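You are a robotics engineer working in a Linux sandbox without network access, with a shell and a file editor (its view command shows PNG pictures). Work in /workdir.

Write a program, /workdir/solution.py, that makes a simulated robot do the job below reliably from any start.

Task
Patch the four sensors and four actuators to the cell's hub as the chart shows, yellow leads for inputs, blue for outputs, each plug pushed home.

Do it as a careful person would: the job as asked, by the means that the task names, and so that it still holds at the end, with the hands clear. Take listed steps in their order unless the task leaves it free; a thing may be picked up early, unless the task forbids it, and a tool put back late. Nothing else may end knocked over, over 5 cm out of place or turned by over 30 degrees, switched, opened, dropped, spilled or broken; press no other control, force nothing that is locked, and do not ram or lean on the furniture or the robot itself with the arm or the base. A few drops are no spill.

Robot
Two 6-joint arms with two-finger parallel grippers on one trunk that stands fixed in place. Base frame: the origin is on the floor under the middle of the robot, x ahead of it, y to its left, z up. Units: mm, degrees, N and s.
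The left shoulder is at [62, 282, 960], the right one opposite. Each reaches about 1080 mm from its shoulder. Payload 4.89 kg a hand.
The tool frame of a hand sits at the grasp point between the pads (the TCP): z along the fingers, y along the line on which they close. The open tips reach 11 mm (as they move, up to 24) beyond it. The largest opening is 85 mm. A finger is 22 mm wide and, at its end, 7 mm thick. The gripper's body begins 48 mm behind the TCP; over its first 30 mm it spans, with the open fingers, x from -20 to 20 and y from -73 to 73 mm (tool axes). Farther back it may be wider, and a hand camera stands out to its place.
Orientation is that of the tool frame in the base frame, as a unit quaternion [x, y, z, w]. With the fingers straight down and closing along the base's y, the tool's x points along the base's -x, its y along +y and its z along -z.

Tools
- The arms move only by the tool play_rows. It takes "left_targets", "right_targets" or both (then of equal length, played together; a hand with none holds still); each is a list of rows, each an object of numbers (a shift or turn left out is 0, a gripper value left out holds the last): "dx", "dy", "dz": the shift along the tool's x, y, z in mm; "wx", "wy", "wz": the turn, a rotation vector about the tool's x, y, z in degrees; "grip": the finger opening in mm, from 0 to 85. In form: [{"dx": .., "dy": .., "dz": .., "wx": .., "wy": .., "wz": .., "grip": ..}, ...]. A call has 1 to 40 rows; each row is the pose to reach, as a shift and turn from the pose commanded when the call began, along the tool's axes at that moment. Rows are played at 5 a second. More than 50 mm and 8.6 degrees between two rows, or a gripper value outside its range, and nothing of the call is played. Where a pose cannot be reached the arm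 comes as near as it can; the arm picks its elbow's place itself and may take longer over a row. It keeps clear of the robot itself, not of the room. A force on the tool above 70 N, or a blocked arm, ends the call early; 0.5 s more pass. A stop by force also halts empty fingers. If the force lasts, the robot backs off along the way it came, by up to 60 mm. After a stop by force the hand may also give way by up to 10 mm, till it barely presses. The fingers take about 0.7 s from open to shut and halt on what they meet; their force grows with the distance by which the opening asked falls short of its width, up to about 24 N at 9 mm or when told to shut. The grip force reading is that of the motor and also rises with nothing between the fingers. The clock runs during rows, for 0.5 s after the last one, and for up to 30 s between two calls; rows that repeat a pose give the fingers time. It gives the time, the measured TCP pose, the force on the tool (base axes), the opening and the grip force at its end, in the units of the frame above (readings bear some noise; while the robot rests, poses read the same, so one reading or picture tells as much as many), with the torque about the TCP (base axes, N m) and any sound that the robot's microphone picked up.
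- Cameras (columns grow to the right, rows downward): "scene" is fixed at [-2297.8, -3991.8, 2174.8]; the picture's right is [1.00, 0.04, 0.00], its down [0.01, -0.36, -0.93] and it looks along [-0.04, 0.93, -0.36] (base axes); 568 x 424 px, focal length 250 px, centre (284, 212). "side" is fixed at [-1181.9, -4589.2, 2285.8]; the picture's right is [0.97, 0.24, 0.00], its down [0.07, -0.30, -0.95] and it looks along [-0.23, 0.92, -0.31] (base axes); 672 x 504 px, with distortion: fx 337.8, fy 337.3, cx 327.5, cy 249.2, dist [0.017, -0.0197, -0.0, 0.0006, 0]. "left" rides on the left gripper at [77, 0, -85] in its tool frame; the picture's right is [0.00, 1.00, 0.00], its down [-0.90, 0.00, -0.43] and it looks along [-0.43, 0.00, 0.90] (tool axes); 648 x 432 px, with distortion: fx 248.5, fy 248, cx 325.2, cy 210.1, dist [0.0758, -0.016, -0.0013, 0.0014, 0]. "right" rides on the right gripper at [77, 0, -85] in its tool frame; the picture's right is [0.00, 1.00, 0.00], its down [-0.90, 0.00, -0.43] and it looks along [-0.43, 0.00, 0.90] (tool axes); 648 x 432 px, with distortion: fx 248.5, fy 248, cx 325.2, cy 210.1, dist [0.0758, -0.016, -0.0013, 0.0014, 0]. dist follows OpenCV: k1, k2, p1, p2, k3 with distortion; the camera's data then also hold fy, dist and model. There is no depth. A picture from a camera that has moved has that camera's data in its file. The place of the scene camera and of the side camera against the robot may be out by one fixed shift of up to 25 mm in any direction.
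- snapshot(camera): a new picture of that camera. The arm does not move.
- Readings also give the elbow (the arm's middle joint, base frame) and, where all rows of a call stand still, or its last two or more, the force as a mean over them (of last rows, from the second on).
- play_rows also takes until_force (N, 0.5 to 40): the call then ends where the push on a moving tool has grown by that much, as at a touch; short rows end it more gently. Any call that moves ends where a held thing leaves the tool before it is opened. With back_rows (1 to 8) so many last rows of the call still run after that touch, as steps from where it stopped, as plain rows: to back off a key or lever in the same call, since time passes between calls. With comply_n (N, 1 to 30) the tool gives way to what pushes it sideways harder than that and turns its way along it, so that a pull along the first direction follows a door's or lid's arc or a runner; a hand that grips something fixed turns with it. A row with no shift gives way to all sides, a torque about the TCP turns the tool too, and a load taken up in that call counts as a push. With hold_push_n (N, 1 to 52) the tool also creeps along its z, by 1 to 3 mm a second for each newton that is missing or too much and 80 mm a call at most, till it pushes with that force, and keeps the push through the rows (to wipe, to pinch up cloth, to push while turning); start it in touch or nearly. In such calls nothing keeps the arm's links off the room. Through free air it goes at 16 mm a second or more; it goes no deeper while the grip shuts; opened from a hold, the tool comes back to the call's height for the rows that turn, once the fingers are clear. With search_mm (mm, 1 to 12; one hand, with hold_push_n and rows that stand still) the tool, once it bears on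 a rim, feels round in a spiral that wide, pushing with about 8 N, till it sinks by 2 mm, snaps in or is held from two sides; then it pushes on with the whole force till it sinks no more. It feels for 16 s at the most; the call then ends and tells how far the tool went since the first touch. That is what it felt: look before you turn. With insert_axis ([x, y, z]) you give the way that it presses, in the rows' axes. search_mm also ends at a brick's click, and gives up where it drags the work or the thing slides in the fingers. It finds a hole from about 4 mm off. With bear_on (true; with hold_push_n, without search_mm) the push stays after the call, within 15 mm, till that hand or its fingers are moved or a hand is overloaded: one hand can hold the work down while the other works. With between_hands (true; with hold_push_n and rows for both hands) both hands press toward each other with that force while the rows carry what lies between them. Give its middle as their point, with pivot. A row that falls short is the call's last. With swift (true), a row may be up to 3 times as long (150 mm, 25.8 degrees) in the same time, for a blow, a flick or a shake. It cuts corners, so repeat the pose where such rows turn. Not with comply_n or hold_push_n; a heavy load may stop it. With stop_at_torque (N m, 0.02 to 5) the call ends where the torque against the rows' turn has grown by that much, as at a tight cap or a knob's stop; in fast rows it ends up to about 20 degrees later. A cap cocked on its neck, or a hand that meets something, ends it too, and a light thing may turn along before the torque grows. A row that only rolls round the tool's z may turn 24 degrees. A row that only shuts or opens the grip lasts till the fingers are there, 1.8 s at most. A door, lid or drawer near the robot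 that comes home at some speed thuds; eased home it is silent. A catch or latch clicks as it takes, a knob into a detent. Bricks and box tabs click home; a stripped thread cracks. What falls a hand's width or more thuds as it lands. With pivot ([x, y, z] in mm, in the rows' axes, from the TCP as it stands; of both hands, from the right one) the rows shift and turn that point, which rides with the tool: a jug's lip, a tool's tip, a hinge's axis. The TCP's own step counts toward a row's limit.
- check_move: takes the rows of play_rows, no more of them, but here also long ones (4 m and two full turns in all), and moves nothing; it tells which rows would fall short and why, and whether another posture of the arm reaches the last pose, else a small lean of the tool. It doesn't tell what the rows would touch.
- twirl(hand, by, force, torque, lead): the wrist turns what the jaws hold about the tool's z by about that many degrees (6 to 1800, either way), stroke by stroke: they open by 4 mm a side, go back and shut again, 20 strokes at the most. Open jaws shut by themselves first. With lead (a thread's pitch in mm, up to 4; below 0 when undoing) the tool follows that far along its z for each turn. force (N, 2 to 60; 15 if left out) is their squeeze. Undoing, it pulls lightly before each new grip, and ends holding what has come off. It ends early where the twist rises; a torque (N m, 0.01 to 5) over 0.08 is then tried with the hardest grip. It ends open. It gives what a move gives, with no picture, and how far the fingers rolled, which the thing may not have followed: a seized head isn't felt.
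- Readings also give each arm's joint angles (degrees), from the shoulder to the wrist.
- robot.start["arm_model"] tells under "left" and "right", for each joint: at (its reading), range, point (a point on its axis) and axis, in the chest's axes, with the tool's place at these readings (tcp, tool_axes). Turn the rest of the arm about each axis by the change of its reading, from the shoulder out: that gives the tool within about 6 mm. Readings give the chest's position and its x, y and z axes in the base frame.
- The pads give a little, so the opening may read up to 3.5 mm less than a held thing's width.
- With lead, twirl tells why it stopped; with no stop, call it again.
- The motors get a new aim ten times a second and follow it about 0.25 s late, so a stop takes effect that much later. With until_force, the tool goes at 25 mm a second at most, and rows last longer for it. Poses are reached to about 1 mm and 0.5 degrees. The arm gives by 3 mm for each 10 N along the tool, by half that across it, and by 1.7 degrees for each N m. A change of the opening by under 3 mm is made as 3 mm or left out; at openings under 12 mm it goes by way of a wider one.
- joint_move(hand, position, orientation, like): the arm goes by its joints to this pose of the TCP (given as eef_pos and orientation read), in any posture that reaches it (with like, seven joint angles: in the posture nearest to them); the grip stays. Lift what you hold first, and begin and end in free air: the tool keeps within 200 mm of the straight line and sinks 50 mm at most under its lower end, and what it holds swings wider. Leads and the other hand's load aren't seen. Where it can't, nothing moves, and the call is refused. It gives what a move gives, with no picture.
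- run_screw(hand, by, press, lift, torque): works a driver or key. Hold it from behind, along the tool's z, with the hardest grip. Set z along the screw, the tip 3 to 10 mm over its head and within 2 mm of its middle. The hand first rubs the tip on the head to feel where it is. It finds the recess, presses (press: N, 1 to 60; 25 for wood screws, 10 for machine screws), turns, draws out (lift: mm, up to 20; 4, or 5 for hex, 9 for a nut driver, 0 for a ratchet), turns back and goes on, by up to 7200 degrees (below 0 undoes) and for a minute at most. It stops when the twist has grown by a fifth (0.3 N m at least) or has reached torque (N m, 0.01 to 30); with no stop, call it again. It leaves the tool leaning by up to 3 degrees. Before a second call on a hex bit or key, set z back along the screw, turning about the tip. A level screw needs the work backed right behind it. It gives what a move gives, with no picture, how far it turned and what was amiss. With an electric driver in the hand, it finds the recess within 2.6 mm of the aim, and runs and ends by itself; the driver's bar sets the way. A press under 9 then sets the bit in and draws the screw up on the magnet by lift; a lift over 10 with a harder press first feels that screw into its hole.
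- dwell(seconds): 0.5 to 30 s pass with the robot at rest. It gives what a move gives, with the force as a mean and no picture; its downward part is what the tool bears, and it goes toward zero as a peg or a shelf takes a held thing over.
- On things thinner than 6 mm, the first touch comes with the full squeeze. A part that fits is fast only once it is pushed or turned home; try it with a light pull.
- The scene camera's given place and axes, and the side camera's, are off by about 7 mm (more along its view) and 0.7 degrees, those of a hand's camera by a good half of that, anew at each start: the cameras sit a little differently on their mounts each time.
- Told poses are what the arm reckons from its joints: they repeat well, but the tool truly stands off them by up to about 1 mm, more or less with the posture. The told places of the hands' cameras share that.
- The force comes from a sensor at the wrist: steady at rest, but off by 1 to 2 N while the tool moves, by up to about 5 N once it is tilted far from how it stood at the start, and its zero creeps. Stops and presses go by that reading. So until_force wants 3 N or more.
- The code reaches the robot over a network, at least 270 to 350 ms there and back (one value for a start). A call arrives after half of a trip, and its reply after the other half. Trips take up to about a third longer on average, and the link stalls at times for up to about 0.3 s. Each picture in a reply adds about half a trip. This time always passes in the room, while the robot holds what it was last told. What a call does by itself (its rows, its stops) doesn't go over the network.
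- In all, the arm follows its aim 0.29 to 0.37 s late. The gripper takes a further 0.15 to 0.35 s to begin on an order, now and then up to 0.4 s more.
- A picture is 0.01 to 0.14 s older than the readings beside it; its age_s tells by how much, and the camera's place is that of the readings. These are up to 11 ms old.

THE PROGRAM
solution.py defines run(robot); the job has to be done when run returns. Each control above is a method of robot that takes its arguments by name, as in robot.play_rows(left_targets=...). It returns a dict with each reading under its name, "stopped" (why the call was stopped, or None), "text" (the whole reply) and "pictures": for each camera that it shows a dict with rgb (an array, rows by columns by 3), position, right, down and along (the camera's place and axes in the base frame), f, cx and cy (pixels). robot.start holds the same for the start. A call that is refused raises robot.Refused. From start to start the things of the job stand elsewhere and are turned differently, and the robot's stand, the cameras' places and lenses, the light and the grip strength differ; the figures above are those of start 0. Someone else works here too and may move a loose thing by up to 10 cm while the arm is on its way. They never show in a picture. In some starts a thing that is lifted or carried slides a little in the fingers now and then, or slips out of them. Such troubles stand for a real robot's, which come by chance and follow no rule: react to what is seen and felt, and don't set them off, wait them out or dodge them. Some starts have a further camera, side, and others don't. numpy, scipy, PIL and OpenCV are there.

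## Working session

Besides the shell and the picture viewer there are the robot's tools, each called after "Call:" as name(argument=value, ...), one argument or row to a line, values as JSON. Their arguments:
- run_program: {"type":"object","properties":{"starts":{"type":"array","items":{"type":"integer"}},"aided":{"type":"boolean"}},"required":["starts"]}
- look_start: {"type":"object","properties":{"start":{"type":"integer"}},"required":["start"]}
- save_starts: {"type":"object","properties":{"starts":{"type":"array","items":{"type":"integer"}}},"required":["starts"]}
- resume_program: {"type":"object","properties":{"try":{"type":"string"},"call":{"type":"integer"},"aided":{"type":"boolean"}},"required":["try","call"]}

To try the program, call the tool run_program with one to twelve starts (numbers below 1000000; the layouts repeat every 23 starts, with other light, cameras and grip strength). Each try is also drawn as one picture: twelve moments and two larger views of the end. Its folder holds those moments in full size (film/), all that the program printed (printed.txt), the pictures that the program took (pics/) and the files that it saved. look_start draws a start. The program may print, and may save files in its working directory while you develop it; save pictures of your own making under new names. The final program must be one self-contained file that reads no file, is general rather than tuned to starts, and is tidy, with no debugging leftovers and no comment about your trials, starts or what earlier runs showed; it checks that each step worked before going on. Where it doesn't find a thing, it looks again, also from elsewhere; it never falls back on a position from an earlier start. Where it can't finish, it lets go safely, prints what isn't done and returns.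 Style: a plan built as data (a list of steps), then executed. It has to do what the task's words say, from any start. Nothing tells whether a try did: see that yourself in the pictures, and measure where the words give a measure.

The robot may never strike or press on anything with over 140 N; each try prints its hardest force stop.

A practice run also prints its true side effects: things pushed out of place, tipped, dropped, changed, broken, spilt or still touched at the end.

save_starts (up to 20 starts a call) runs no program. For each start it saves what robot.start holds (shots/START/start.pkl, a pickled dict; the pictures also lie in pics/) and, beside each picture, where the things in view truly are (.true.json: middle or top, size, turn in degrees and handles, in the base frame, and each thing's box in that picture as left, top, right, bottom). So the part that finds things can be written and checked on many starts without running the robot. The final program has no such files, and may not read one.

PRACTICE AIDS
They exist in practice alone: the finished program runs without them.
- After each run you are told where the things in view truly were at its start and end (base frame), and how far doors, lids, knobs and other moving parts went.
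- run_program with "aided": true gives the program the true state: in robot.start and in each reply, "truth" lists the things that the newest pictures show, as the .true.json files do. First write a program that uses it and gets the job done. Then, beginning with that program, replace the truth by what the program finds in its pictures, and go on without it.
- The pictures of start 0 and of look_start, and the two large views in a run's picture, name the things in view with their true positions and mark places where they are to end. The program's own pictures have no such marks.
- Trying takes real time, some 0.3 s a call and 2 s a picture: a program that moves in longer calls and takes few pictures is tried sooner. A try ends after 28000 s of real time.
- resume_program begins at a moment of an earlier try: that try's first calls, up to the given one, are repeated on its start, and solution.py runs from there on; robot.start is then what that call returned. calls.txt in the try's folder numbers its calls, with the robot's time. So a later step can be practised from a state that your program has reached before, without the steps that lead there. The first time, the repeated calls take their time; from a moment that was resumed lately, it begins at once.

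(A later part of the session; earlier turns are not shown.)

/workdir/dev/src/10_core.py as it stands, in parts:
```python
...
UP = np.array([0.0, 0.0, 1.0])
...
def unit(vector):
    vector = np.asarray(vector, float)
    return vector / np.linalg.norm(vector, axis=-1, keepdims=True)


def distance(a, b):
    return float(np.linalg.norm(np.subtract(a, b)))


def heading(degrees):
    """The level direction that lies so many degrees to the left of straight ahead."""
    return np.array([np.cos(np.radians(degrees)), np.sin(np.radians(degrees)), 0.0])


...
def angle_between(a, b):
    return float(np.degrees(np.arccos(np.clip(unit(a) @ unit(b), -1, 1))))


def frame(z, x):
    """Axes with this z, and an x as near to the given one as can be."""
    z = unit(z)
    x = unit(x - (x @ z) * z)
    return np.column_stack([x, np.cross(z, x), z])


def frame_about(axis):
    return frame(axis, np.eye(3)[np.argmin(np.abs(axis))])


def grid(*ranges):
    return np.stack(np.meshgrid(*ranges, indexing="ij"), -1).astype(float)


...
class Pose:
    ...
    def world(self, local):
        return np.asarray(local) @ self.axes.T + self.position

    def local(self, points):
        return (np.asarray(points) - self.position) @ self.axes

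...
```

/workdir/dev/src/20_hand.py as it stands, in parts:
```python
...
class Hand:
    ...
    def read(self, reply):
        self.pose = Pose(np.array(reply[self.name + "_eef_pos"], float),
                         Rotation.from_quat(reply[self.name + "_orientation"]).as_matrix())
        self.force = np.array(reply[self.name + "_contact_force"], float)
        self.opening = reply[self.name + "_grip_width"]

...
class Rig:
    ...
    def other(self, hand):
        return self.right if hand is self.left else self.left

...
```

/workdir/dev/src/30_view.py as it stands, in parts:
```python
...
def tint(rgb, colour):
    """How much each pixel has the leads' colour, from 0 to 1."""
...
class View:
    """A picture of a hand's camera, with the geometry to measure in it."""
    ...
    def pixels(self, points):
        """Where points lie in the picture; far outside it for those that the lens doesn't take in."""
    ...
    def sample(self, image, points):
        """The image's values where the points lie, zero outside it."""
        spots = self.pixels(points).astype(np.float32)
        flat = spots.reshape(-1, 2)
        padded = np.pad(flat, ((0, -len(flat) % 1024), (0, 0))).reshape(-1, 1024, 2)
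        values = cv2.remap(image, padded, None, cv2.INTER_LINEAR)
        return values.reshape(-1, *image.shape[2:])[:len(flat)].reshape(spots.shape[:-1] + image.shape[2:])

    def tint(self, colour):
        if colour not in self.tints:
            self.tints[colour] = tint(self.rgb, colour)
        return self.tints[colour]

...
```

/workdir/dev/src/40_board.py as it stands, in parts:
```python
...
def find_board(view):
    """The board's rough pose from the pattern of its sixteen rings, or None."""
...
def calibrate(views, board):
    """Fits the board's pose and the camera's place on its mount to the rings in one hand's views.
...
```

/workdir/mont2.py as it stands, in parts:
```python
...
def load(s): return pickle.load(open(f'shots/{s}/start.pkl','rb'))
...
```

View /workdir/view/v.png

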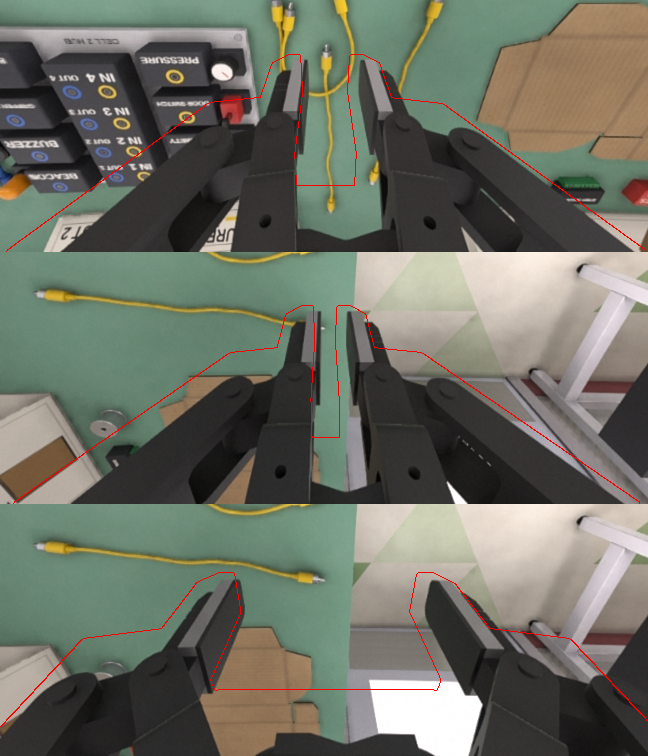

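```bash
cd /workdir; cat > dev/lib.py <<'EOF'
import glob,pickle,sys,time,os
for _f in sorted(glob.glob('/workdir/dev/src/[0-8]*.py')): exec(compile(open(_f).read(),_f,'exec'),globals())
np.set_printoptions(precision=2,suppress=True,linewidth=160)
def load8(n):
    log=pickle.load(open(f'/workdir/runs/008_start{n}/log.pkl','rb'))
    cache=f'/workdir/dev/cal8_{n}.pkl'
    if os.path.exists(cache): b,err=pickle.load(open(cache,'rb')); b=Pose(*b)
    else:
        err={}; b=None
        for h in ('left','right'):
            vs=[View(log[f'cal_{h}{i}'][1],np.zeros(6),log[f'cal_{h}{i}'][2]) for i in range(5)]
            if b is None: b=find_board(vs[0])
            b,err[h],ok=calibrate(vs,b)
        pickle.dump(((b.position,b.axes),err),open(cache,'wb'))
    V={k:View(v[1],err[v[0]],v[2]) for k,v in log.items()}
    for k,v in log.items(): V[k].truth=v[3]; V[k].hand=v[0]
    return V,b
def mont(ims,cols,name='v',sc=1,labels=None):
    out=[]
    for i,im in enumerate(ims):
        if im.dtype!=np.uint8: im=np.clip(im*255,0,255).astype(np.uint8)
        if im.ndim==2: im=np.dstack([im]*3)
        im=np.ascontiguousarray(im[...,::-1])
        if sc!=1: im=cv2.resize(im,None,fx=sc,fy=sc,interpolation=cv2.INTER_CUBIC if sc>1 else cv2.INTER_AREA)
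        if labels: cv2.putText(im,str(labels[i]),(3,14),0,.5,(0,0,255),1)
        out.append(im)
    h=max(i.shape[0] for i in out); w=max(i.shape[1] for i in out)
    out=[np.pad(i,((0,h-i.shape[0]),(0,w-i.shape[1]),(0,0))) for i in out]
    while len(out)%cols: out.append(out[0]*0)
    cv2.imwrite('/workdir/view/'+name+'.png',np.vstack([np.hstack(out[i:i+cols]) for i in range(0,len(out),cols)]))
EOF
cat > dev/a1.py <<'EOF'
from lib import *
V,b=load8(1)
print(list(V))
ks=['area_left0','area_left1','area_right0','area_right1','close0','close1']
mont([V[k].rgb for k in ks],2,labels=ks)
ks=['catchB0','catchB1','catchB2','catchB3','catchB4','overA']
mont([V[k].rgb for k in ks],2,'w',labels=ks)
EOF
cd dev; python3 a1.py
```

```text
['cal_left0', 'cal_left1', 'cal_left2', 'cal_left3', 'cal_left4', 'cal_right0', 'cal_right1', 'cal_right2', 'cal_right3', 'cal_right4', 'chart', 'area_right0', 'area_right1', 'area_left0', 'area_left1', 'close0', 'close1', 'picked', 'catchB0', 'catchB1', 'catchB2', 'catchB3', 'catchB4', 'catchA0', 'catchA1', 'catchA2', 'catchA3', 'catchA4', 'overA', 'overB', 'overA2', 'overB2']
```

View /workdir/view/v.png

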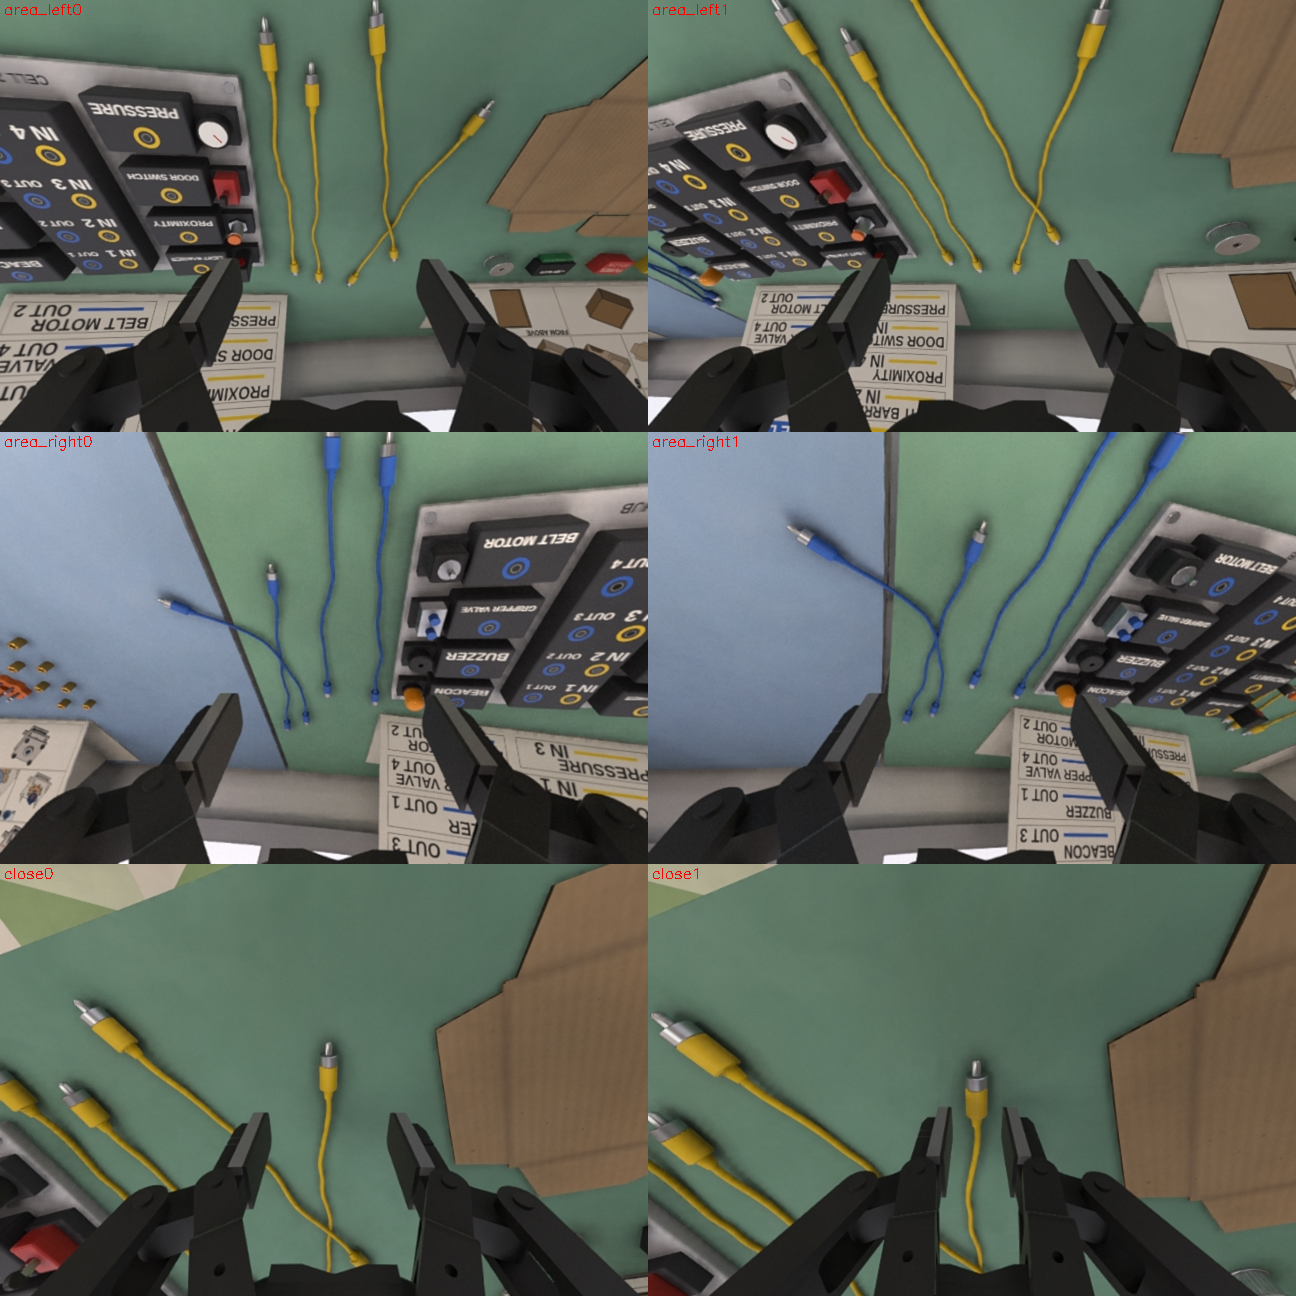

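View /workdir/view/w.png

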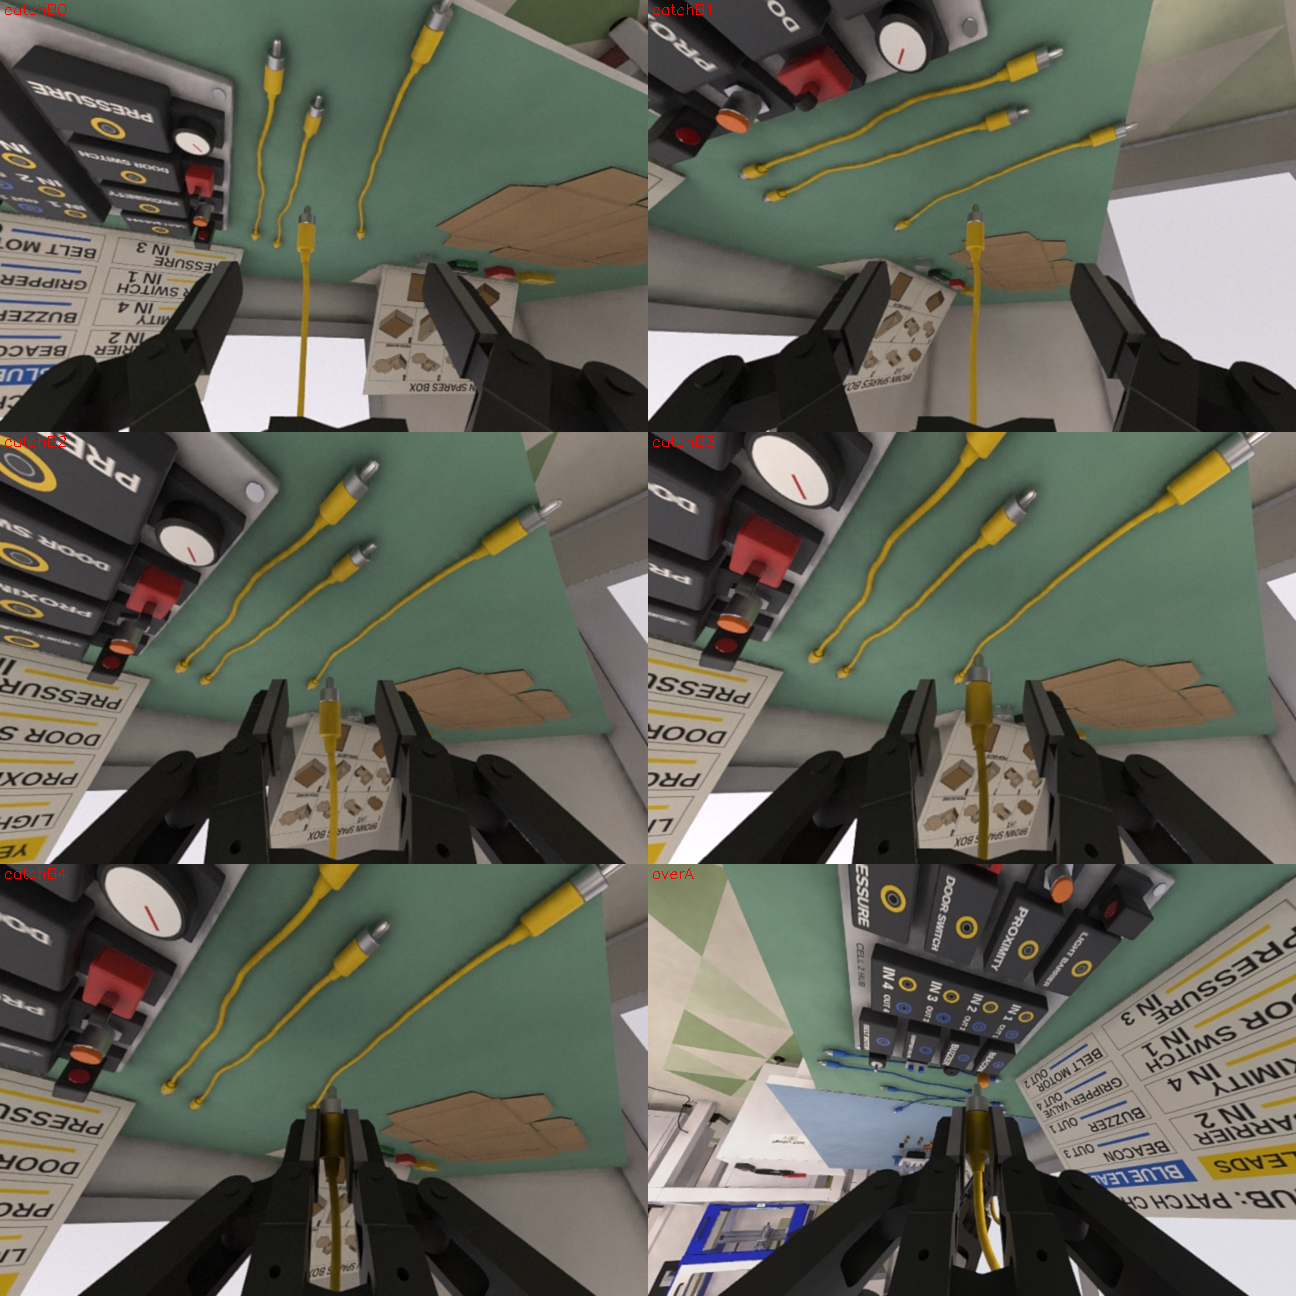

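```bash
cd /workdir/dev; cat > src/50_plug.py <<'EOF'


# ---------------------------------------------------------------- plugs

# A plug's parts as (from, to, radius), along its axis from the middle of the coloured body toward the pin.
BODY, COLLAR = (-10.5, 10.5, 6.5), (10.5, 18.5, 5.75)
SLEEVE = [(-14.5, -10.5, 3.6), (-18.5, -14.5, 3.0), (-24.0, -18.5, 2.1)]
PLUG_RADIUS = BODY[2]
LEVEL_AXES = [heading(angle) for angle in range(0, 360, 15)]
GOOD_FIT = 0.2


@dataclass
class Plug:
    centre: np.ndarray
    axis: np.ndarray
    misfit: float = 0.0

    def at(self, along):
        return self.centre + np.multiply.outer(along, self.axis)

    def seen_from(self, pose):
        return Plug(pose.local(self.centre), self.axis @ pose.axes, self.misfit)

    def carried_by(self, pose):
        return Plug(pose.world(self.centre), pose.axes @ self.axis, self.misfit)


class Patch:
    """The part of a view round a plug's supposed place, to compare with the plug's outline."""

    def __init__(self, view, colour, plug, margin, soft):
        self.origin = view.camera.position
        sight = frame(plug.centre - self.origin, plug.axis + 1e-6)
        points = plug.centre + grid(np.arange(-24, 24, 0.7), np.arange(-14, 14.1, 0.7), [0]).reshape(-1, 3) @ sight.T
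        self.rays = unit(points - self.origin)
        near = np.max(self.depths(plug, [BODY, (-17.0, 14.0, 3.0)]), axis=0) > -margin
        near &= view.sample(view.clear, points) > 0.99
        scale = view.scale(plug.centre)
        self.rays = self.rays[near]
        self.blur = max(2.2 / scale, 2.5 * soft)
        image = cv2.GaussianBlur(view.tint(colour), (0, 0), max(0.5, soft * scale))
        self.seen = view.sample(image, points[near])

    def depths(self, plug, parts):
        """How far each ray lies inside the outline of each part."""
        offset = plug.centre - self.origin
        cos = self.rays @ plug.axis
        sin = np.sqrt(np.maximum(1 - cos * cos, 1e-4))
        across = np.abs(self.rays @ np.cross(offset, plug.axis)) / sin
        along = (self.rays @ offset * cos - plug.axis @ offset) / sin
        return [np.minimum(radius - across, (end - start) / 2 * sin - np.abs(along - (start + end) / 2 * sin)
                           + np.abs(cos) * np.sqrt(np.maximum(radius ** 2 - across ** 2, 0)))
                for start, end, radius in parts]

    def expected(self, plug):
        collar, *coloured = self.depths(plug, [COLLAR, BODY, *SLEEVE])
        depth = np.max(coloured, axis=0)
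        if plug.axis @ (plug.centre - self.origin) < 0:
            depth = np.minimum(depth, -collar)
        return np.clip(0.5 + depth / self.blur, 0, 1)


def plug_misfit(views, colour, plug):
    """The share of the plug's outline that each view contradicts; not a number where it doesn't show the plug."""
    shares = []
    for view in views:
        patch = Patch(view, colour, plug, 2.5, 0)
        expected = patch.expected(plug)
        shown = view.sample(view.clear, plug.at([-8, 0, 8])).min() > 0.5 and expected.sum() > 50
        shares.append(np.abs(expected - patch.seen).sum() / expected.sum() if shown else np.nan)
    return np.array(shares)


def fit_plug(views, colour, guess, give=30.0, swing=1.0):
    """Moves the plug till its outline agrees with the views. It is tied to the guess, by give (mm, along
    the base's axes) and by swing (the same for its direction)."""
    across = frame_about(guess.axis)[:, :2]

    def unpack(values):
        return Plug(guess.centre + values[:3], unit(guess.axis + across @ values[3:] / 15))

    def misfit(values):
        plug = unpack(values)
        return np.concatenate([patch.expected(plug) - patch.seen for patch in patches]
                              + [values[:3] / give, (plug.axis - guess.axis) / swing])

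    values = np.zeros(5)
    for margin, soft in ((6, 1.5), (3, 0)):
        patches = [Patch(view, colour, unpack(values), margin, soft) for view in views]
        values = least_squares(lambda step: misfit(values + step - 1), np.ones(5), diff_step=0.02,
                               max_nfev=12, xtol=1e-3).x + values - 1
    plug = unpack(values)
    shares = plug_misfit(views, colour, plug)
    plug.misfit = np.inf if np.isnan(shares).all() else float(np.nanmean(shares))
    return plug


def find_plugs(views, colour, points, axes, **ties):
    """The plugs whose middles lie among the points and which point roughly along one of the axes, best first."""
    points = points.reshape(-1, 3)
    errors, witnesses = np.zeros(len(points)), np.zeros(len(points))
    for view in views:
        shown = view.sample(view.clear, points) > 0.99
        coloured = np.pad(view.tint(colour) > 0.5, 1).astype(np.uint8)
        thickness = cv2.distanceTransform(coloured, cv2.DIST_L2, 5)[1:-1, 1:-1]
        errors += shown * ((view.sample(thickness, points) - 0.5) / view.scale(points) - PLUG_RADIUS) ** 2
        witnesses += shown
    errors = np.where(witnesses >= min(len(views), 2), errors / np.maximum(witnesses, 1), np.inf)
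    plugs = []
    for _ in range(16):
        if errors.min() > 2.5 ** 2:
            break
        centre = points[errors.argmin()]
        errors[np.linalg.norm(points - centre, axis=1) < 11] = np.inf
        guesses = [Plug(centre + shift * axis, axis) for axis in axes for shift in (-3, 3)]
        guess = min(guesses, key=lambda plug: np.nan_to_num(plug_misfit(views, colour, plug), nan=1.0).sum())
        plugs.append(fit_plug(views, colour, guess, **ties))
    plugs = sorted((plug for plug in plugs if plug.misfit < 2 * GOOD_FIT), key=lambda plug: plug.misfit)
    return [plug for n, plug in enumerate(plugs) if all(distance(plug.centre, other.centre) > 10 for other in plugs[:n])]
EOF
cat > a2.py <<'EOF'
from lib import *
def truthplugs(v,col): return [t for t in (v.truth or []) if t['name']==col+' plug']
for n in (0,1,2,3,6,8,13,17,18,20,21,22):
    V,b=load8(n); A=V['close0'].hand; col='yellow' if A=='left' else 'blue'; s=1 if A=='left' else -1
    for tag in ('catchB','catchA'):
        Hc=np.array([720,s*min(s*b.position[1]+280,370),850.])
        t0=time.time(); sp=np.arange(-60,61,2.5)
        ps=find_plugs([V[tag+'0'],V[tag+'1']],col,Hc+grid(sp,sp,sp),[-UP]); dt=time.time()-t0
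        ts=truthplugs(V[tag+'1'],col)
        for p in ps:
            t=min(ts,key=lambda t:distance(t['centre'],p.centre)) if ts else None
            q=fit_plug([V[tag+str(i)] for i in range(3)],col,p)
            print(n,col,tag,(p.centre-Hc).round(),'mis %.2f'%p.misfit,'tilt %.1f'%angle_between(p.axis,-UP),t and t['tilt'],t and (p.at(4.5)-t['centre']),'3v',q.centre-p.centre,'%.1f %.2f'%(angle_between(p.axis,q.axis),q.misfit),'%.2fs'%dt)
        if not ps: print(n,col,tag,'none')
EOF
python3 a2.py
```

```text
0 yellow catchB [ -9. -27.   1.] mis 0.18 tilt 1.3 1 [-2.24 -4.23  0.84] 3v [-1.06  0.32  1.4 ] 3.2 0.25 0.12s
0 yellow catchA [-22.   5.  -3.] mis 0.10 tilt 5.4 5 [-0.04  1.24  0.91] 3v [-0.08 -0.1  -0.07] 0.5 0.10 0.15s
1 yellow catchB [ -5. -21.   2.] mis 0.14 tilt 1.1 1 [ 0.   -0.5  -0.07] 3v [-0.03  0.04  0.68] 0.6 0.14 0.16s
1 yellow catchA [-22.   4.  -3.] mis 0.11 tilt 4.2 3 [-0.42 -0.3   0.66] 3v [0.01 0.04 0.07] 0.8 0.12 0.15s
2 blue catchB [-6. 21.  3.] mis 0.10 tilt 1.7 1 [0.42 1.52 1.  ] 3v [-0.17 -0.04  0.38] 1.0 0.09 0.17s
2 blue catchA [-21.  -5.  -2.] mis 0.11 tilt 3.1 4 [-0.33  0.42  2.27] 3v [-0.09  0.06 -0.04] 0.8 0.11 0.16s
3 yellow catchB [ -6. -20.   5.] mis 0.13 tilt 2.5 1 [-0.12 -0.33  1.43] 3v [ 0.07 -0.01 -0.03] 0.6 0.13 0.10s
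3 yellow catchA [-20.   7.  -0.] mis 0.13 tilt 4.4 4 [-0.07 -0.18  1.38] 3v [ 0.04  0.05 -0.03] 0.7 0.13 0.09s
6 blue catchB [ 3. 53. 14.] mis 0.36 tilt 8.6 5 [-22.21  43.1   12.55] 3v [ 2.14  0.25 -0.23] 5.9 0.59 0.11sTraceback (most recent call last):
  File "/workdir/dev/a2.py", line 12, in <module>
    q=fit_plug([V[tag+str(i)] for i in range(3)],col,p)
  File "/workdir/dev/src/50_plug.py", line 90, in fit_plug
    patches = [Patch(view, colour, unpack(values), margin, soft) for view in views]
               ~~~~~^^^^^^^^^^^^^^^^^^^^^^^^^^^^^^^^^^^^^^^^^^^^
  File "/workdir/dev/src/50_plug.py", line 43, in __init__
    self.seen = view.sample(image, points[near])
                ~~~~~~~~~~~^^^^^^^^^^^^^^^^^^^^^
  File "/workdir/dev/src/30_view.py", line 55, in sample
    values = cv2.remap(image, padded, None, cv2.INTER_LINEAR)
cv2.error: OpenCV(4.12.0) /io/opencv/modules/imgproc/src/imgwarp.cpp:1703: error: (-215:Assertion failed) !_map1.empty() in function 'remap'
```

```bash
cd /workdir/dev; python3 - <<'EOF'
s=open('src/50_plug.py').read()
s=s.replace("self.seen = view.sample(image, points[near])","self.seen = view.sample(image, points)[near]")
open('src/50_plug.py','w').write(s)
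EOF
cat >> lib.py <<'EOF'
def draw(v,ps,col=(255,0,0),im=None,sc=1):
    im=(cv2.resize(v.rgb,None,fx=sc,fy=sc,interpolation=cv2.INTER_CUBIC) if im is None else im)
    for p in ps:
        w=unit(np.cross(p.axis,p.centre-v.camera.position))
        pts=np.array([p.at(-10.5)+6.5*w,p.at(10.5)+6.5*w,p.at(27.5),p.at(10.5)-6.5*w,p.at(-10.5)-6.5*w])
        cv2.polylines(im,[(((v.pixels(pts)+.5)*sc-.5)*16).astype(np.int32)],True,col,1,cv2.LINE_AA,4)
    return im
def crop(v,im,p,r=45,sc=1):
    x,y=(v.pixels(p)*sc).astype(int); r=r*sc
    x=np.clip(x,0,im.shape[1]); y=np.clip(y,0,im.shape[0])
    return np.pad(im,((r,r),(r,r),(0,0)))[y:y+2*r,x:x+2*r]
EOF
cat > a2.py <<'EOF'
from lib import *
def truthplugs(v,col): return [t for t in (v.truth or []) if t['name']==col+' plug']
ims=[];L=[]
for n in (0,1,2,3,6,8,13,17,18,20,21,22):
    V,b=load8(n); A=V['close0'].hand; col='yellow' if A=='left' else 'blue'; s=1 if A=='left' else -1
    for tag in ('catchB','catchA'):
        Hc=np.array([720,s*min(s*b.position[1]+280,370),850.])
        t0=time.time(); sp=np.arange(-60,61,2.5)
        ps=find_plugs([V[tag+'0'],V[tag+'1']],col,Hc+grid(sp,sp,sp),[-UP]); dt=time.time()-t0
        ts=truthplugs(V[tag+'1'],col)
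        for p in ps:
            t=min(ts,key=lambda t:distance(t['centre'],p.centre)) if ts else None
            q=fit_plug([V[tag+str(i)] for i in range(3)],col,p)
            if n>3: print(n,col,tag,(p.centre-Hc).round(),'mis %.2f'%p.misfit,'tilt %.1f'%angle_between(p.axis,-UP),t and t['tilt'],t and (p.at(4.5)-t['centre']),'3v',q.centre-p.centre,'%.1f %.2f'%(angle_between(p.axis,q.axis),q.misfit),'%.2fs'%dt)
        if ps and n in (0,2,6,13):
            for i in range(3):
                v=V[tag+str(i)]; ims.append(crop(v,draw(v,ps,sc=2),ps[0].centre,sc=2)); L.append(f'{n}{tag}{i}')
        if not ps: print(n,col,tag,'none')
mont(ims,6,labels=L)
EOF
python3 a2.py
```

```text
6 blue catchB [ 3. 53. 14.] mis 0.36 tilt 8.6 5 [-22.21  43.1   12.55] 3v [ 2.14  0.25 -0.23] 5.9 0.59 0.10s
6 blue catchA [-33.   5.  -3.] mis 0.14 tilt 1.1 90 [ 22.6  -15.01  96.13] 3v [ 0.02  0.05 -0.08] 1.1 0.14 0.09s
8 blue catchB [-2. 20.  4.] mis 0.09 tilt 3.6 3 [0.15 0.62 1.57] 3v [-0.08  0.02  0.14] 1.1 0.09 0.14s
8 blue catchA [-23. -15.  -1.] mis 0.13 tilt 4.0 90 [-36.45  22.64  97.88] 3v [0.   0.04 0.02] 0.1 0.13 0.23s
13 yellow catchB [  5. -20.   2.] mis 0.14 tilt 1.9 2 [-1.29  0.27  2.46] 3v [-0.1  -0.08  0.16] 1.8 0.14 0.16s
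13 yellow catchA [-24.   5.  -2.] mis 0.12 tilt 3.9 4 [ 1.41 -0.94  1.28] 3v [ 0.05 -0.01  0.06] 1.2 0.12 0.15s
17 blue catchB [-2. 22.  4.] mis 0.08 tilt 2.2 2 [-0.55  0.69  1.27] 3v [0.04 0.03 0.14] 0.5 0.08 0.16s
17 blue catchA [-24. -15.   0.] mis 0.13 tilt 7.3 90 [ 56.38 -23.29  98.71] 3v [0.   0.02 0.01] 0.0 0.13 0.15s
18 blue catchB [ 1. 22.  4.] mis 0.08 tilt 3.1 2 [0.22 0.64 2.2 ] 3v [ 0.   -0.04 -0.07] 0.2 0.08 0.17s
18 blue catchA [-24.  -7.  -2.] mis 0.14 tilt 2.9 90 [43.06 21.87 96.89] 3v [ 0.08  0.09 -0.05] 0.1 0.14 0.09s
20 yellow catchB [  5. -24.   5.] mis 0.13 tilt 0.8 2 [-0.34 -2.06  3.24] 3v [-0.24  0.31 -0.8 ] 0.9 0.15 0.11s
20 yellow catchA [-26.   8.  -1.] mis 0.09 tilt 3.4 3 [-0.27  0.56  0.84] 3v [-0.08 -0.08 -0.08] 0.6 0.10 0.15s
21 blue catchB [ 3. 25.  4.] mis 0.09 tilt 4.0 1 [0.68 0.3  0.59] 3v [-0.04 -0.05  0.07] 0.3 0.09 0.16s
21 blue catchA [-23.  -5.  -1.] mis 0.12 tilt 2.0 90 [-52.18 -26.21  98.56] 3v [0.   0.02 0.05] 0.2 0.12 0.16s
22 blue catchB [-3. 22.  5.] mis 0.10 tilt 1.7 2 [ 0.38 -0.5   1.33] 3v [-0.06 -0.07  0.04] 0.7 0.09 0.22s
22 blue catchA [-23.  -8.  -3.] mis 0.14 tilt 2.0 90 [ 64.54 -37.3   96.64] 3v [-0.09 -0.07  0.03] 0.1 0.14 0.16s
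```

View /workdir/view/v.png

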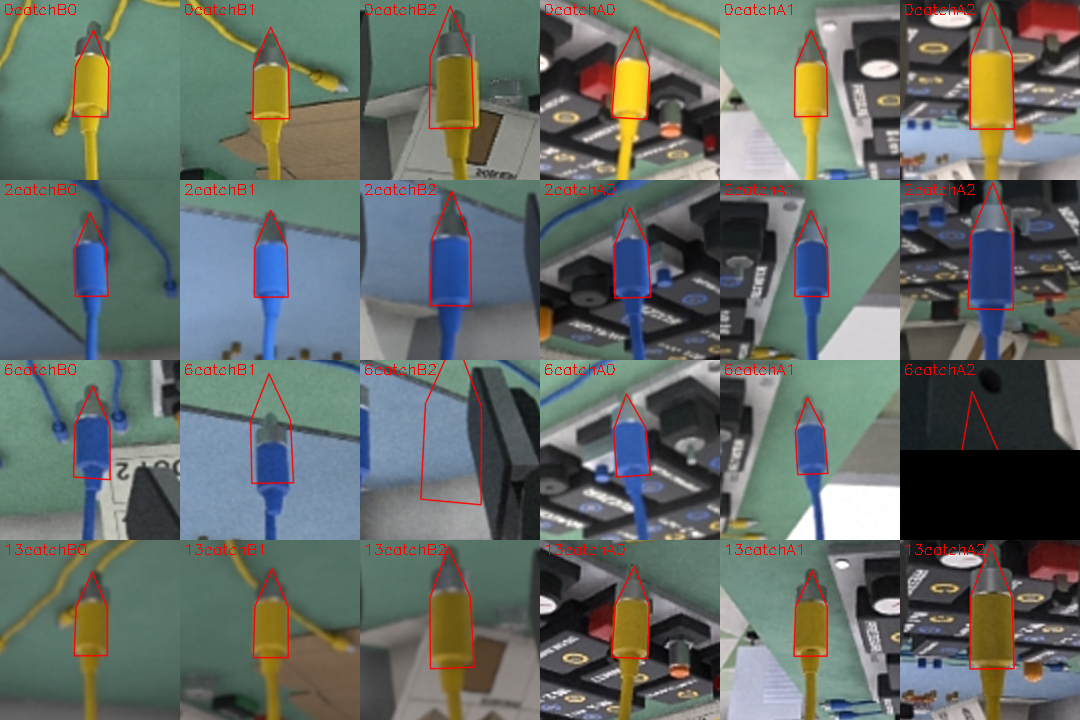

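```bash
cd /workdir/dev; cat > a3.py <<'EOF'
from lib import *
for n in (0,1,2,3,6,8,13,17,18,20,21,22):
    V,b=load8(n); A=V['close0'].hand; col='yellow' if A=='left' else 'blue'; s=1 if A=='left' else -1
    Hc=np.array([720,s*min(s*b.position[1]+280,370),850.])
    for tag in ('catchB','catchA'):
        o=[]
        for i in range(5):
            ts=[t for t in V[tag+str(i)].truth if t['name']==col+' plug' and distance(t['centre'],Hc)<80]
            o.append([(np.array(t['centre'])-Hc).round().astype(int).tolist()+[t['tilt']] for t in ts][:1])
        if any(o): print(n,tag,*o)
EOF
python3 a3.py; python3 -c "
import pickle
s=pickle.load(open('/workdir/shots/0/start.pkl','rb'))
print(s['arm_model']['left']['range'],s['arm_model']['left']['at'],s['arm_model']['right']['range'])"; ls ../runs/008_start6; sed -n 34,44p ../runs/008_start6/calls.txt
```

```text
0 catchB [[-16, -29, -3, 2]] [[-7, -23, -4, 1]] [[-7, -23, -4, 1]] [[-7, -23, -4, 1]] [[-7, -23, -4, 1]]
0 catchA [[-22, 4, -8, 5]] [[-22, 4, -8, 5]] [[-22, 4, -8, 5]] [[-22, 4, -8, 5]] [[-22, 4, -8, 5]]
1 catchB [[-13, -23, -1, 3]] [[-5, -21, -2, 1]] [[-5, -21, -2, 1]] [[-5, -21, -2, 1]] [[-6, -21, -2, 1]]
1 catchA [[-22, 4, -8, 3]] [[-22, 4, -8, 3]] [[-22, 4, -8, 3]] [[-22, 4, -8, 3]] [[-22, 4, -8, 3]]
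2 catchB [[-6, 19, -2, 1]] [[-6, 19, -2, 1]] [[-6, 19, -2, 1]] [[-6, 19, -2, 1]] [[-6, 19, -2, 1]]
2 catchA [[-21, -6, -9, 4]] [[-21, -6, -9, 4]] [[-21, -6, -9, 4]] [[-21, -6, -9, 4]] [[-21, -6, -9, 4]]
3 catchB [[-6, -20, -1, 1]] [[-6, -20, -1, 1]] [[-6, -20, -1, 1]] [[-6, -20, -1, 1]] [[-5, -20, -1, 1]]
3 catchA [[-20, 7, -6, 4]] [[-20, 7, -6, 4]] [[-20, 7, -6, 4]] [[-20, 7, -6, 4]] [[-20, 7, -6, 4]]
6 catchB [[14, 54, 3, 6]] [[25, 11, -3, 5]] [[15, 6, -3, 5]] [[7, 14, -4, 2]] [[7, 14, -4, 1]]
8 catchB [[-2, 19, -2, 3]] [[-2, 19, -2, 3]] [[-2, 19, -2, 3]] [[-2, 19, -2, 3]] [[-2, 18, -3, 1]]
13 catchB [[6, -20, -5, 2]] [[6, -20, -5, 2]] [[6, -20, -5, 2]] [[6, -20, -5, 2]] [[7, -20, -5, 2]]
13 catchA [[-26, 6, -8, 4]] [[-26, 6, -8, 4]] [[-26, 6, -8, 4]] [[-26, 6, -8, 4]] [[-26, 6, -8, 4]]
17 catchB [[-3, 21, -2, 2]] [[-2, 21, -2, 2]] [[-2, 21, -2, 2]] [[-2, 21, -2, 2]] [[-2, 21, -2, 1]]
18 catchB [[1, 22, -3, 2]] [[1, 22, -3, 2]] [[1, 22, -3, 2]] [[1, 22, -3, 2]] [[0, 21, -3, 1]]
20 catchB [[12, -21, -3, 2]] [[5, -21, -3, 2]] [[5, -21, -3, 2]] [[5, -21, -3, 2]] [[5, -20, -3, 1]]
20 catchA [[-26, 8, -6, 3]] [[-26, 8, -6, 3]] [[-26, 8, -6, 3]] [[-26, 8, -6, 3]] [[-26, 7, -6, 3]]
21 catchB [[2, 25, -1, 1]] [[2, 25, -1, 1]] [[2, 25, -1, 1]] [[2, 25, -1, 1]] [[2, 25, -1, 1]]
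22 catchB [[-3, 23, -1, 2]] [[-3, 23, -1, 2]] [[-3, 23, -1, 2]] [[-3, 23, -1, 2]] [[-3, 23, -1, 2]]
[[-170.0, 170.0], [-95.0, 112.0], [0.0, 0.0], [2.0, 164.0], [-66.0, 273.0], [-170.0, 170.0], [-175.0, 175.0]] [-0.71, 20.94, 0.0, 83.22, 104.14, 89.99, -0.71] [[-170.0, 170.0], [-95.0, 112.0], [0.0, 0.0], [2.0, 164.0], [-66.0, 273.0], [-170.0, 170.0], [-175.0, 175.0]]
calls.txt
film
film.png
log.pkl
pics
printed.txt
solution.py
34 51.5 s snapshot
35 53.2 s play_rows
36 55.2 s play_rows
37 55.5 s snapshot
38 60.5 s play_rows
39 64.3 s play_rows
40 64.6 s snapshot
41 67.2 s play_rows
42 67.5 s snapshot
43 69.4 s play_rows
44 69.8 s snapshot
```

```bash
cd /workdir/dev; cat > a4.py <<'EOF'
from lib import *
V,b=load8(1)
seen={}
for k,v in V.items():
    for t in v.truth or []:
        if 'plug' not in t['name']: seen[(t['name'],tuple(t.get('centre',t.get('top'))))]=t
for t in seen.values(): print({k:v for k,v in t.items() if k!='box'})
# rectified side elevations
ims=[];L=[]
for k in ('cal_left0','cal_left4','cal_right0','cal_right4'):
    v=V[k]
    P=b.world(grid(np.arange(160,-180,-.75),np.arange(220,-220,-.75),[0])[:,:,0])
    im=v.sample(v.rgb,P).copy()
    for y in range(-200,201,20): cv2.line(im,(int((220-y)/.75),0),(int((220-y)/.75),8 if y%100 else 20),(255,0,0))
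    for y in (-180,-160,160,180): cv2.line(im,(int((220-y)/.75),0),(int((220-y)/.75),500),(255,0,0))
    ims.append(im);L.append(k)
mont(ims,2,labels=L)
EOF
python3 a4.py
```

```text
{'name': 'yellow lead', 'centre': [815.0, 132.0, 743.0], 'corners': [[679.0, 124.0, 746.0], [951.0, 142.0, 746.0], [951.0, 142.0, 746.0], [679.0, 124.0, 746.0]], 'top_z': 746.0}
{'name': 'yellow lead', 'centre': [843.0, 173.0, 743.0], 'corners': [[707.0, 164.0, 746.0], [979.0, 185.0, 746.0], [979.0, 185.0, 746.0], [707.0, 164.0, 746.0]], 'top_z': 746.0}
{'name': 'yellow lead', 'centre': [791.0, 262.0, 744.0], 'corners': [[661.0, 222.0, 746.0], [920.0, 304.0, 747.0], [920.0, 304.0, 747.0], [661.0, 222.0, 746.0]], 'top_z': 747.0}
{'name': 'yellow lead', 'centre': [862.0, 296.0, 743.0], 'corners': [[992.0, 255.0, 746.0], [992.0, 255.0, 746.0], [732.0, 338.0, 747.0], [732.0, 338.0, 747.0]], 'top_z': 747.0}
{'name': 'blue lead', 'centre': [804.0, -303.0, 743.0], 'corners': [[668.0, -307.0, 746.0], [940.0, -301.0, 746.0], [940.0, -301.0, 746.0], [668.0, -307.0, 746.0]], 'top_z': 746.0}
{'name': 'blue lead', 'centre': [886.0, -460.0, 745.0], 'corners': [[791.0, -545.0, 746.0], [1011.0, -425.0, 746.0], [1011.0, -425.0, 746.0], [791.0, -545.0, 746.0]], 'top_z': 746.0}
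{'name': 'blue lead', 'centre': [788.0, -368.0, 743.0], 'corners': [[924.0, -378.0, 746.0], [924.0, -378.0, 746.0], [653.0, -354.0, 746.0], [653.0, -354.0, 746.0]], 'top_z': 746.0}
{'name': 'yellow lead', 'centre': [751.0, 256.0, 743.0], 'corners': [[621.0, 218.0, 746.0], [878.0, 307.0, 746.0], [878.0, 307.0, 746.0], [621.0, 218.0, 746.0]], 'top_z': 746.0}
{'name': 'yellow lead', 'centre': [714.0, 178.0, 1004.0], 'corners': [[717.0, 171.0, 989.0], [720.0, 221.0, 1121.0], [720.0, 221.0, 1121.0], [708.0, 167.0, 874.0]], 'top_z': 1121.0}
{'name': 'blue lead', 'centre': [904.0, -448.0, 743.0], 'corners': [[1039.0, -465.0, 746.0], [1039.0, -465.0, 746.0], [769.0, -431.0, 746.0], [769.0, -431.0, 746.0]], 'top_z': 746.0}
{'name': 'brown spares box lid flap', 'centre': [770.0, 445.0, 741.0], 'handles': [[770.0, 431.0, 741.0]], 'moves': 'turns', 'axis': [-1.0, 0.0, 0.0], 'pivot': [770.0, 466.0, 741.0], 'now': 0.0, 'shut_open': [90.0, 0.0]}
{'name': 'yellow lead', 'centre': [717.0, 179.0, 1004.0], 'corners': [[720.0, 172.0, 989.0], [720.0, 221.0, 1121.0], [720.0, 221.0, 1121.0], [714.0, 169.0, 874.0]], 'top_z': 1121.0}
{'name': 'yellow lead', 'centre': [698.0, 190.0, 995.0], 'corners': [[688.0, 157.0, 1079.0], [704.0, 199.0, 1010.0], [698.0, 199.0, 972.0], [687.0, 158.0, 1084.0]], 'top_z': 1099.0}
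{'name': 'yellow lead', 'centre': [697.0, 190.0, 994.0], 'corners': [[688.0, 157.0, 1079.0], [704.0, 199.0, 1015.0], [698.0, 199.0, 972.0], [687.0, 158.0, 1084.0]], 'top_z': 1099.0}
{'name': 'yellow lead', 'centre': [859.0, -18.0, 1029.0], 'corners': [[856.0, -89.0, 993.0], [901.0, -45.0, 1028.0], [859.0, 15.0, 1051.0], [798.0, 27.0, 992.0]], 'top_z': 1051.0}
{'name': 'yellow lead', 'centre': [859.0, -18.0, 1027.0], 'corners': [[856.0, -89.0, 991.0], [901.0, -44.0, 1026.0], [860.0, 16.0, 1049.0], [797.0, 28.0, 992.0]], 'top_z': 1049.0}
```

View /workdir/view/v.png

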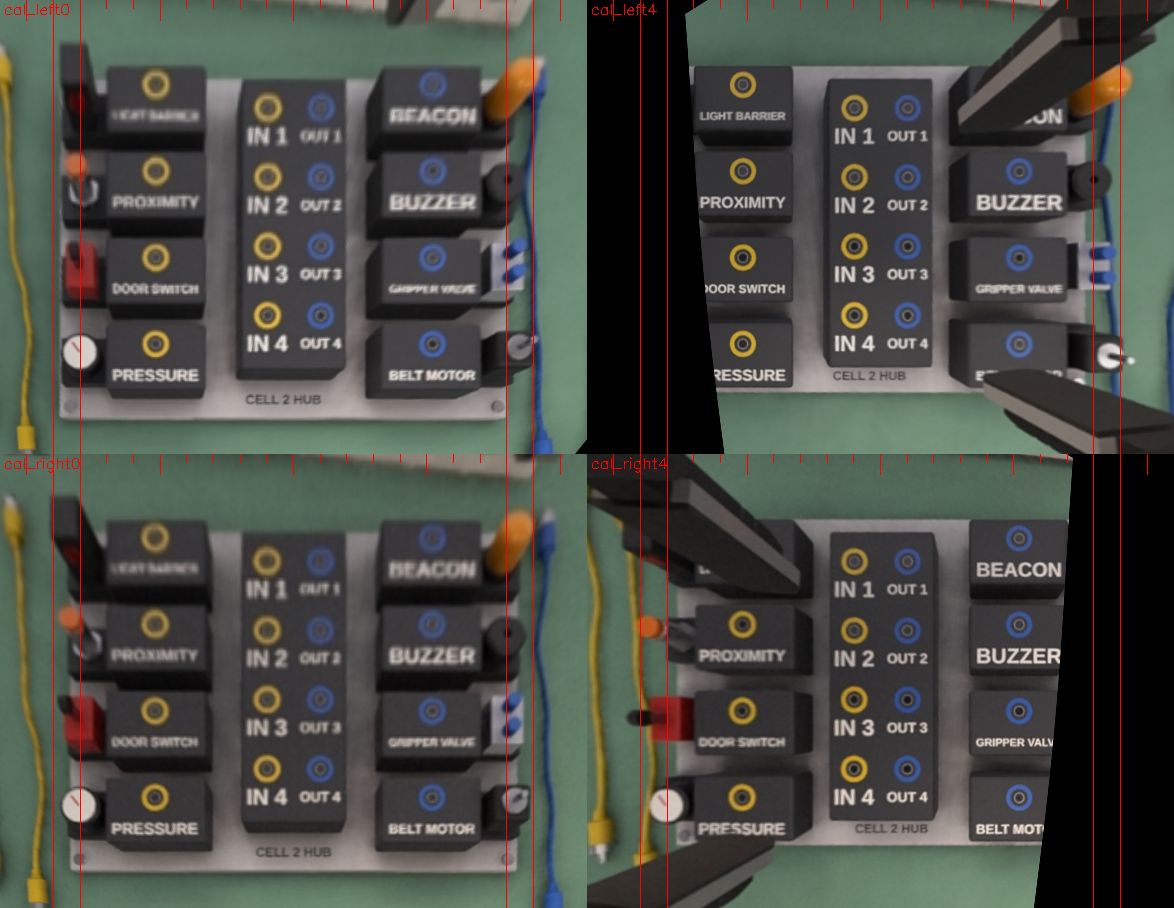

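```bash
cd /workdir/dev; cat > a5.py <<'EOF'
from lib import *
ims=[];L=[]
for n in (0,1,6,13,17,22):
    V,b=load8(n); ims.append(V['chart'].rgb[::-1,::-1]); L.append(f'{n} {b.position[1]:.0f} {V["chart"].camera.position-b.position}')
mont(ims,2,labels=L)
EOF
python3 a5.py
```

```text
(no output)
```

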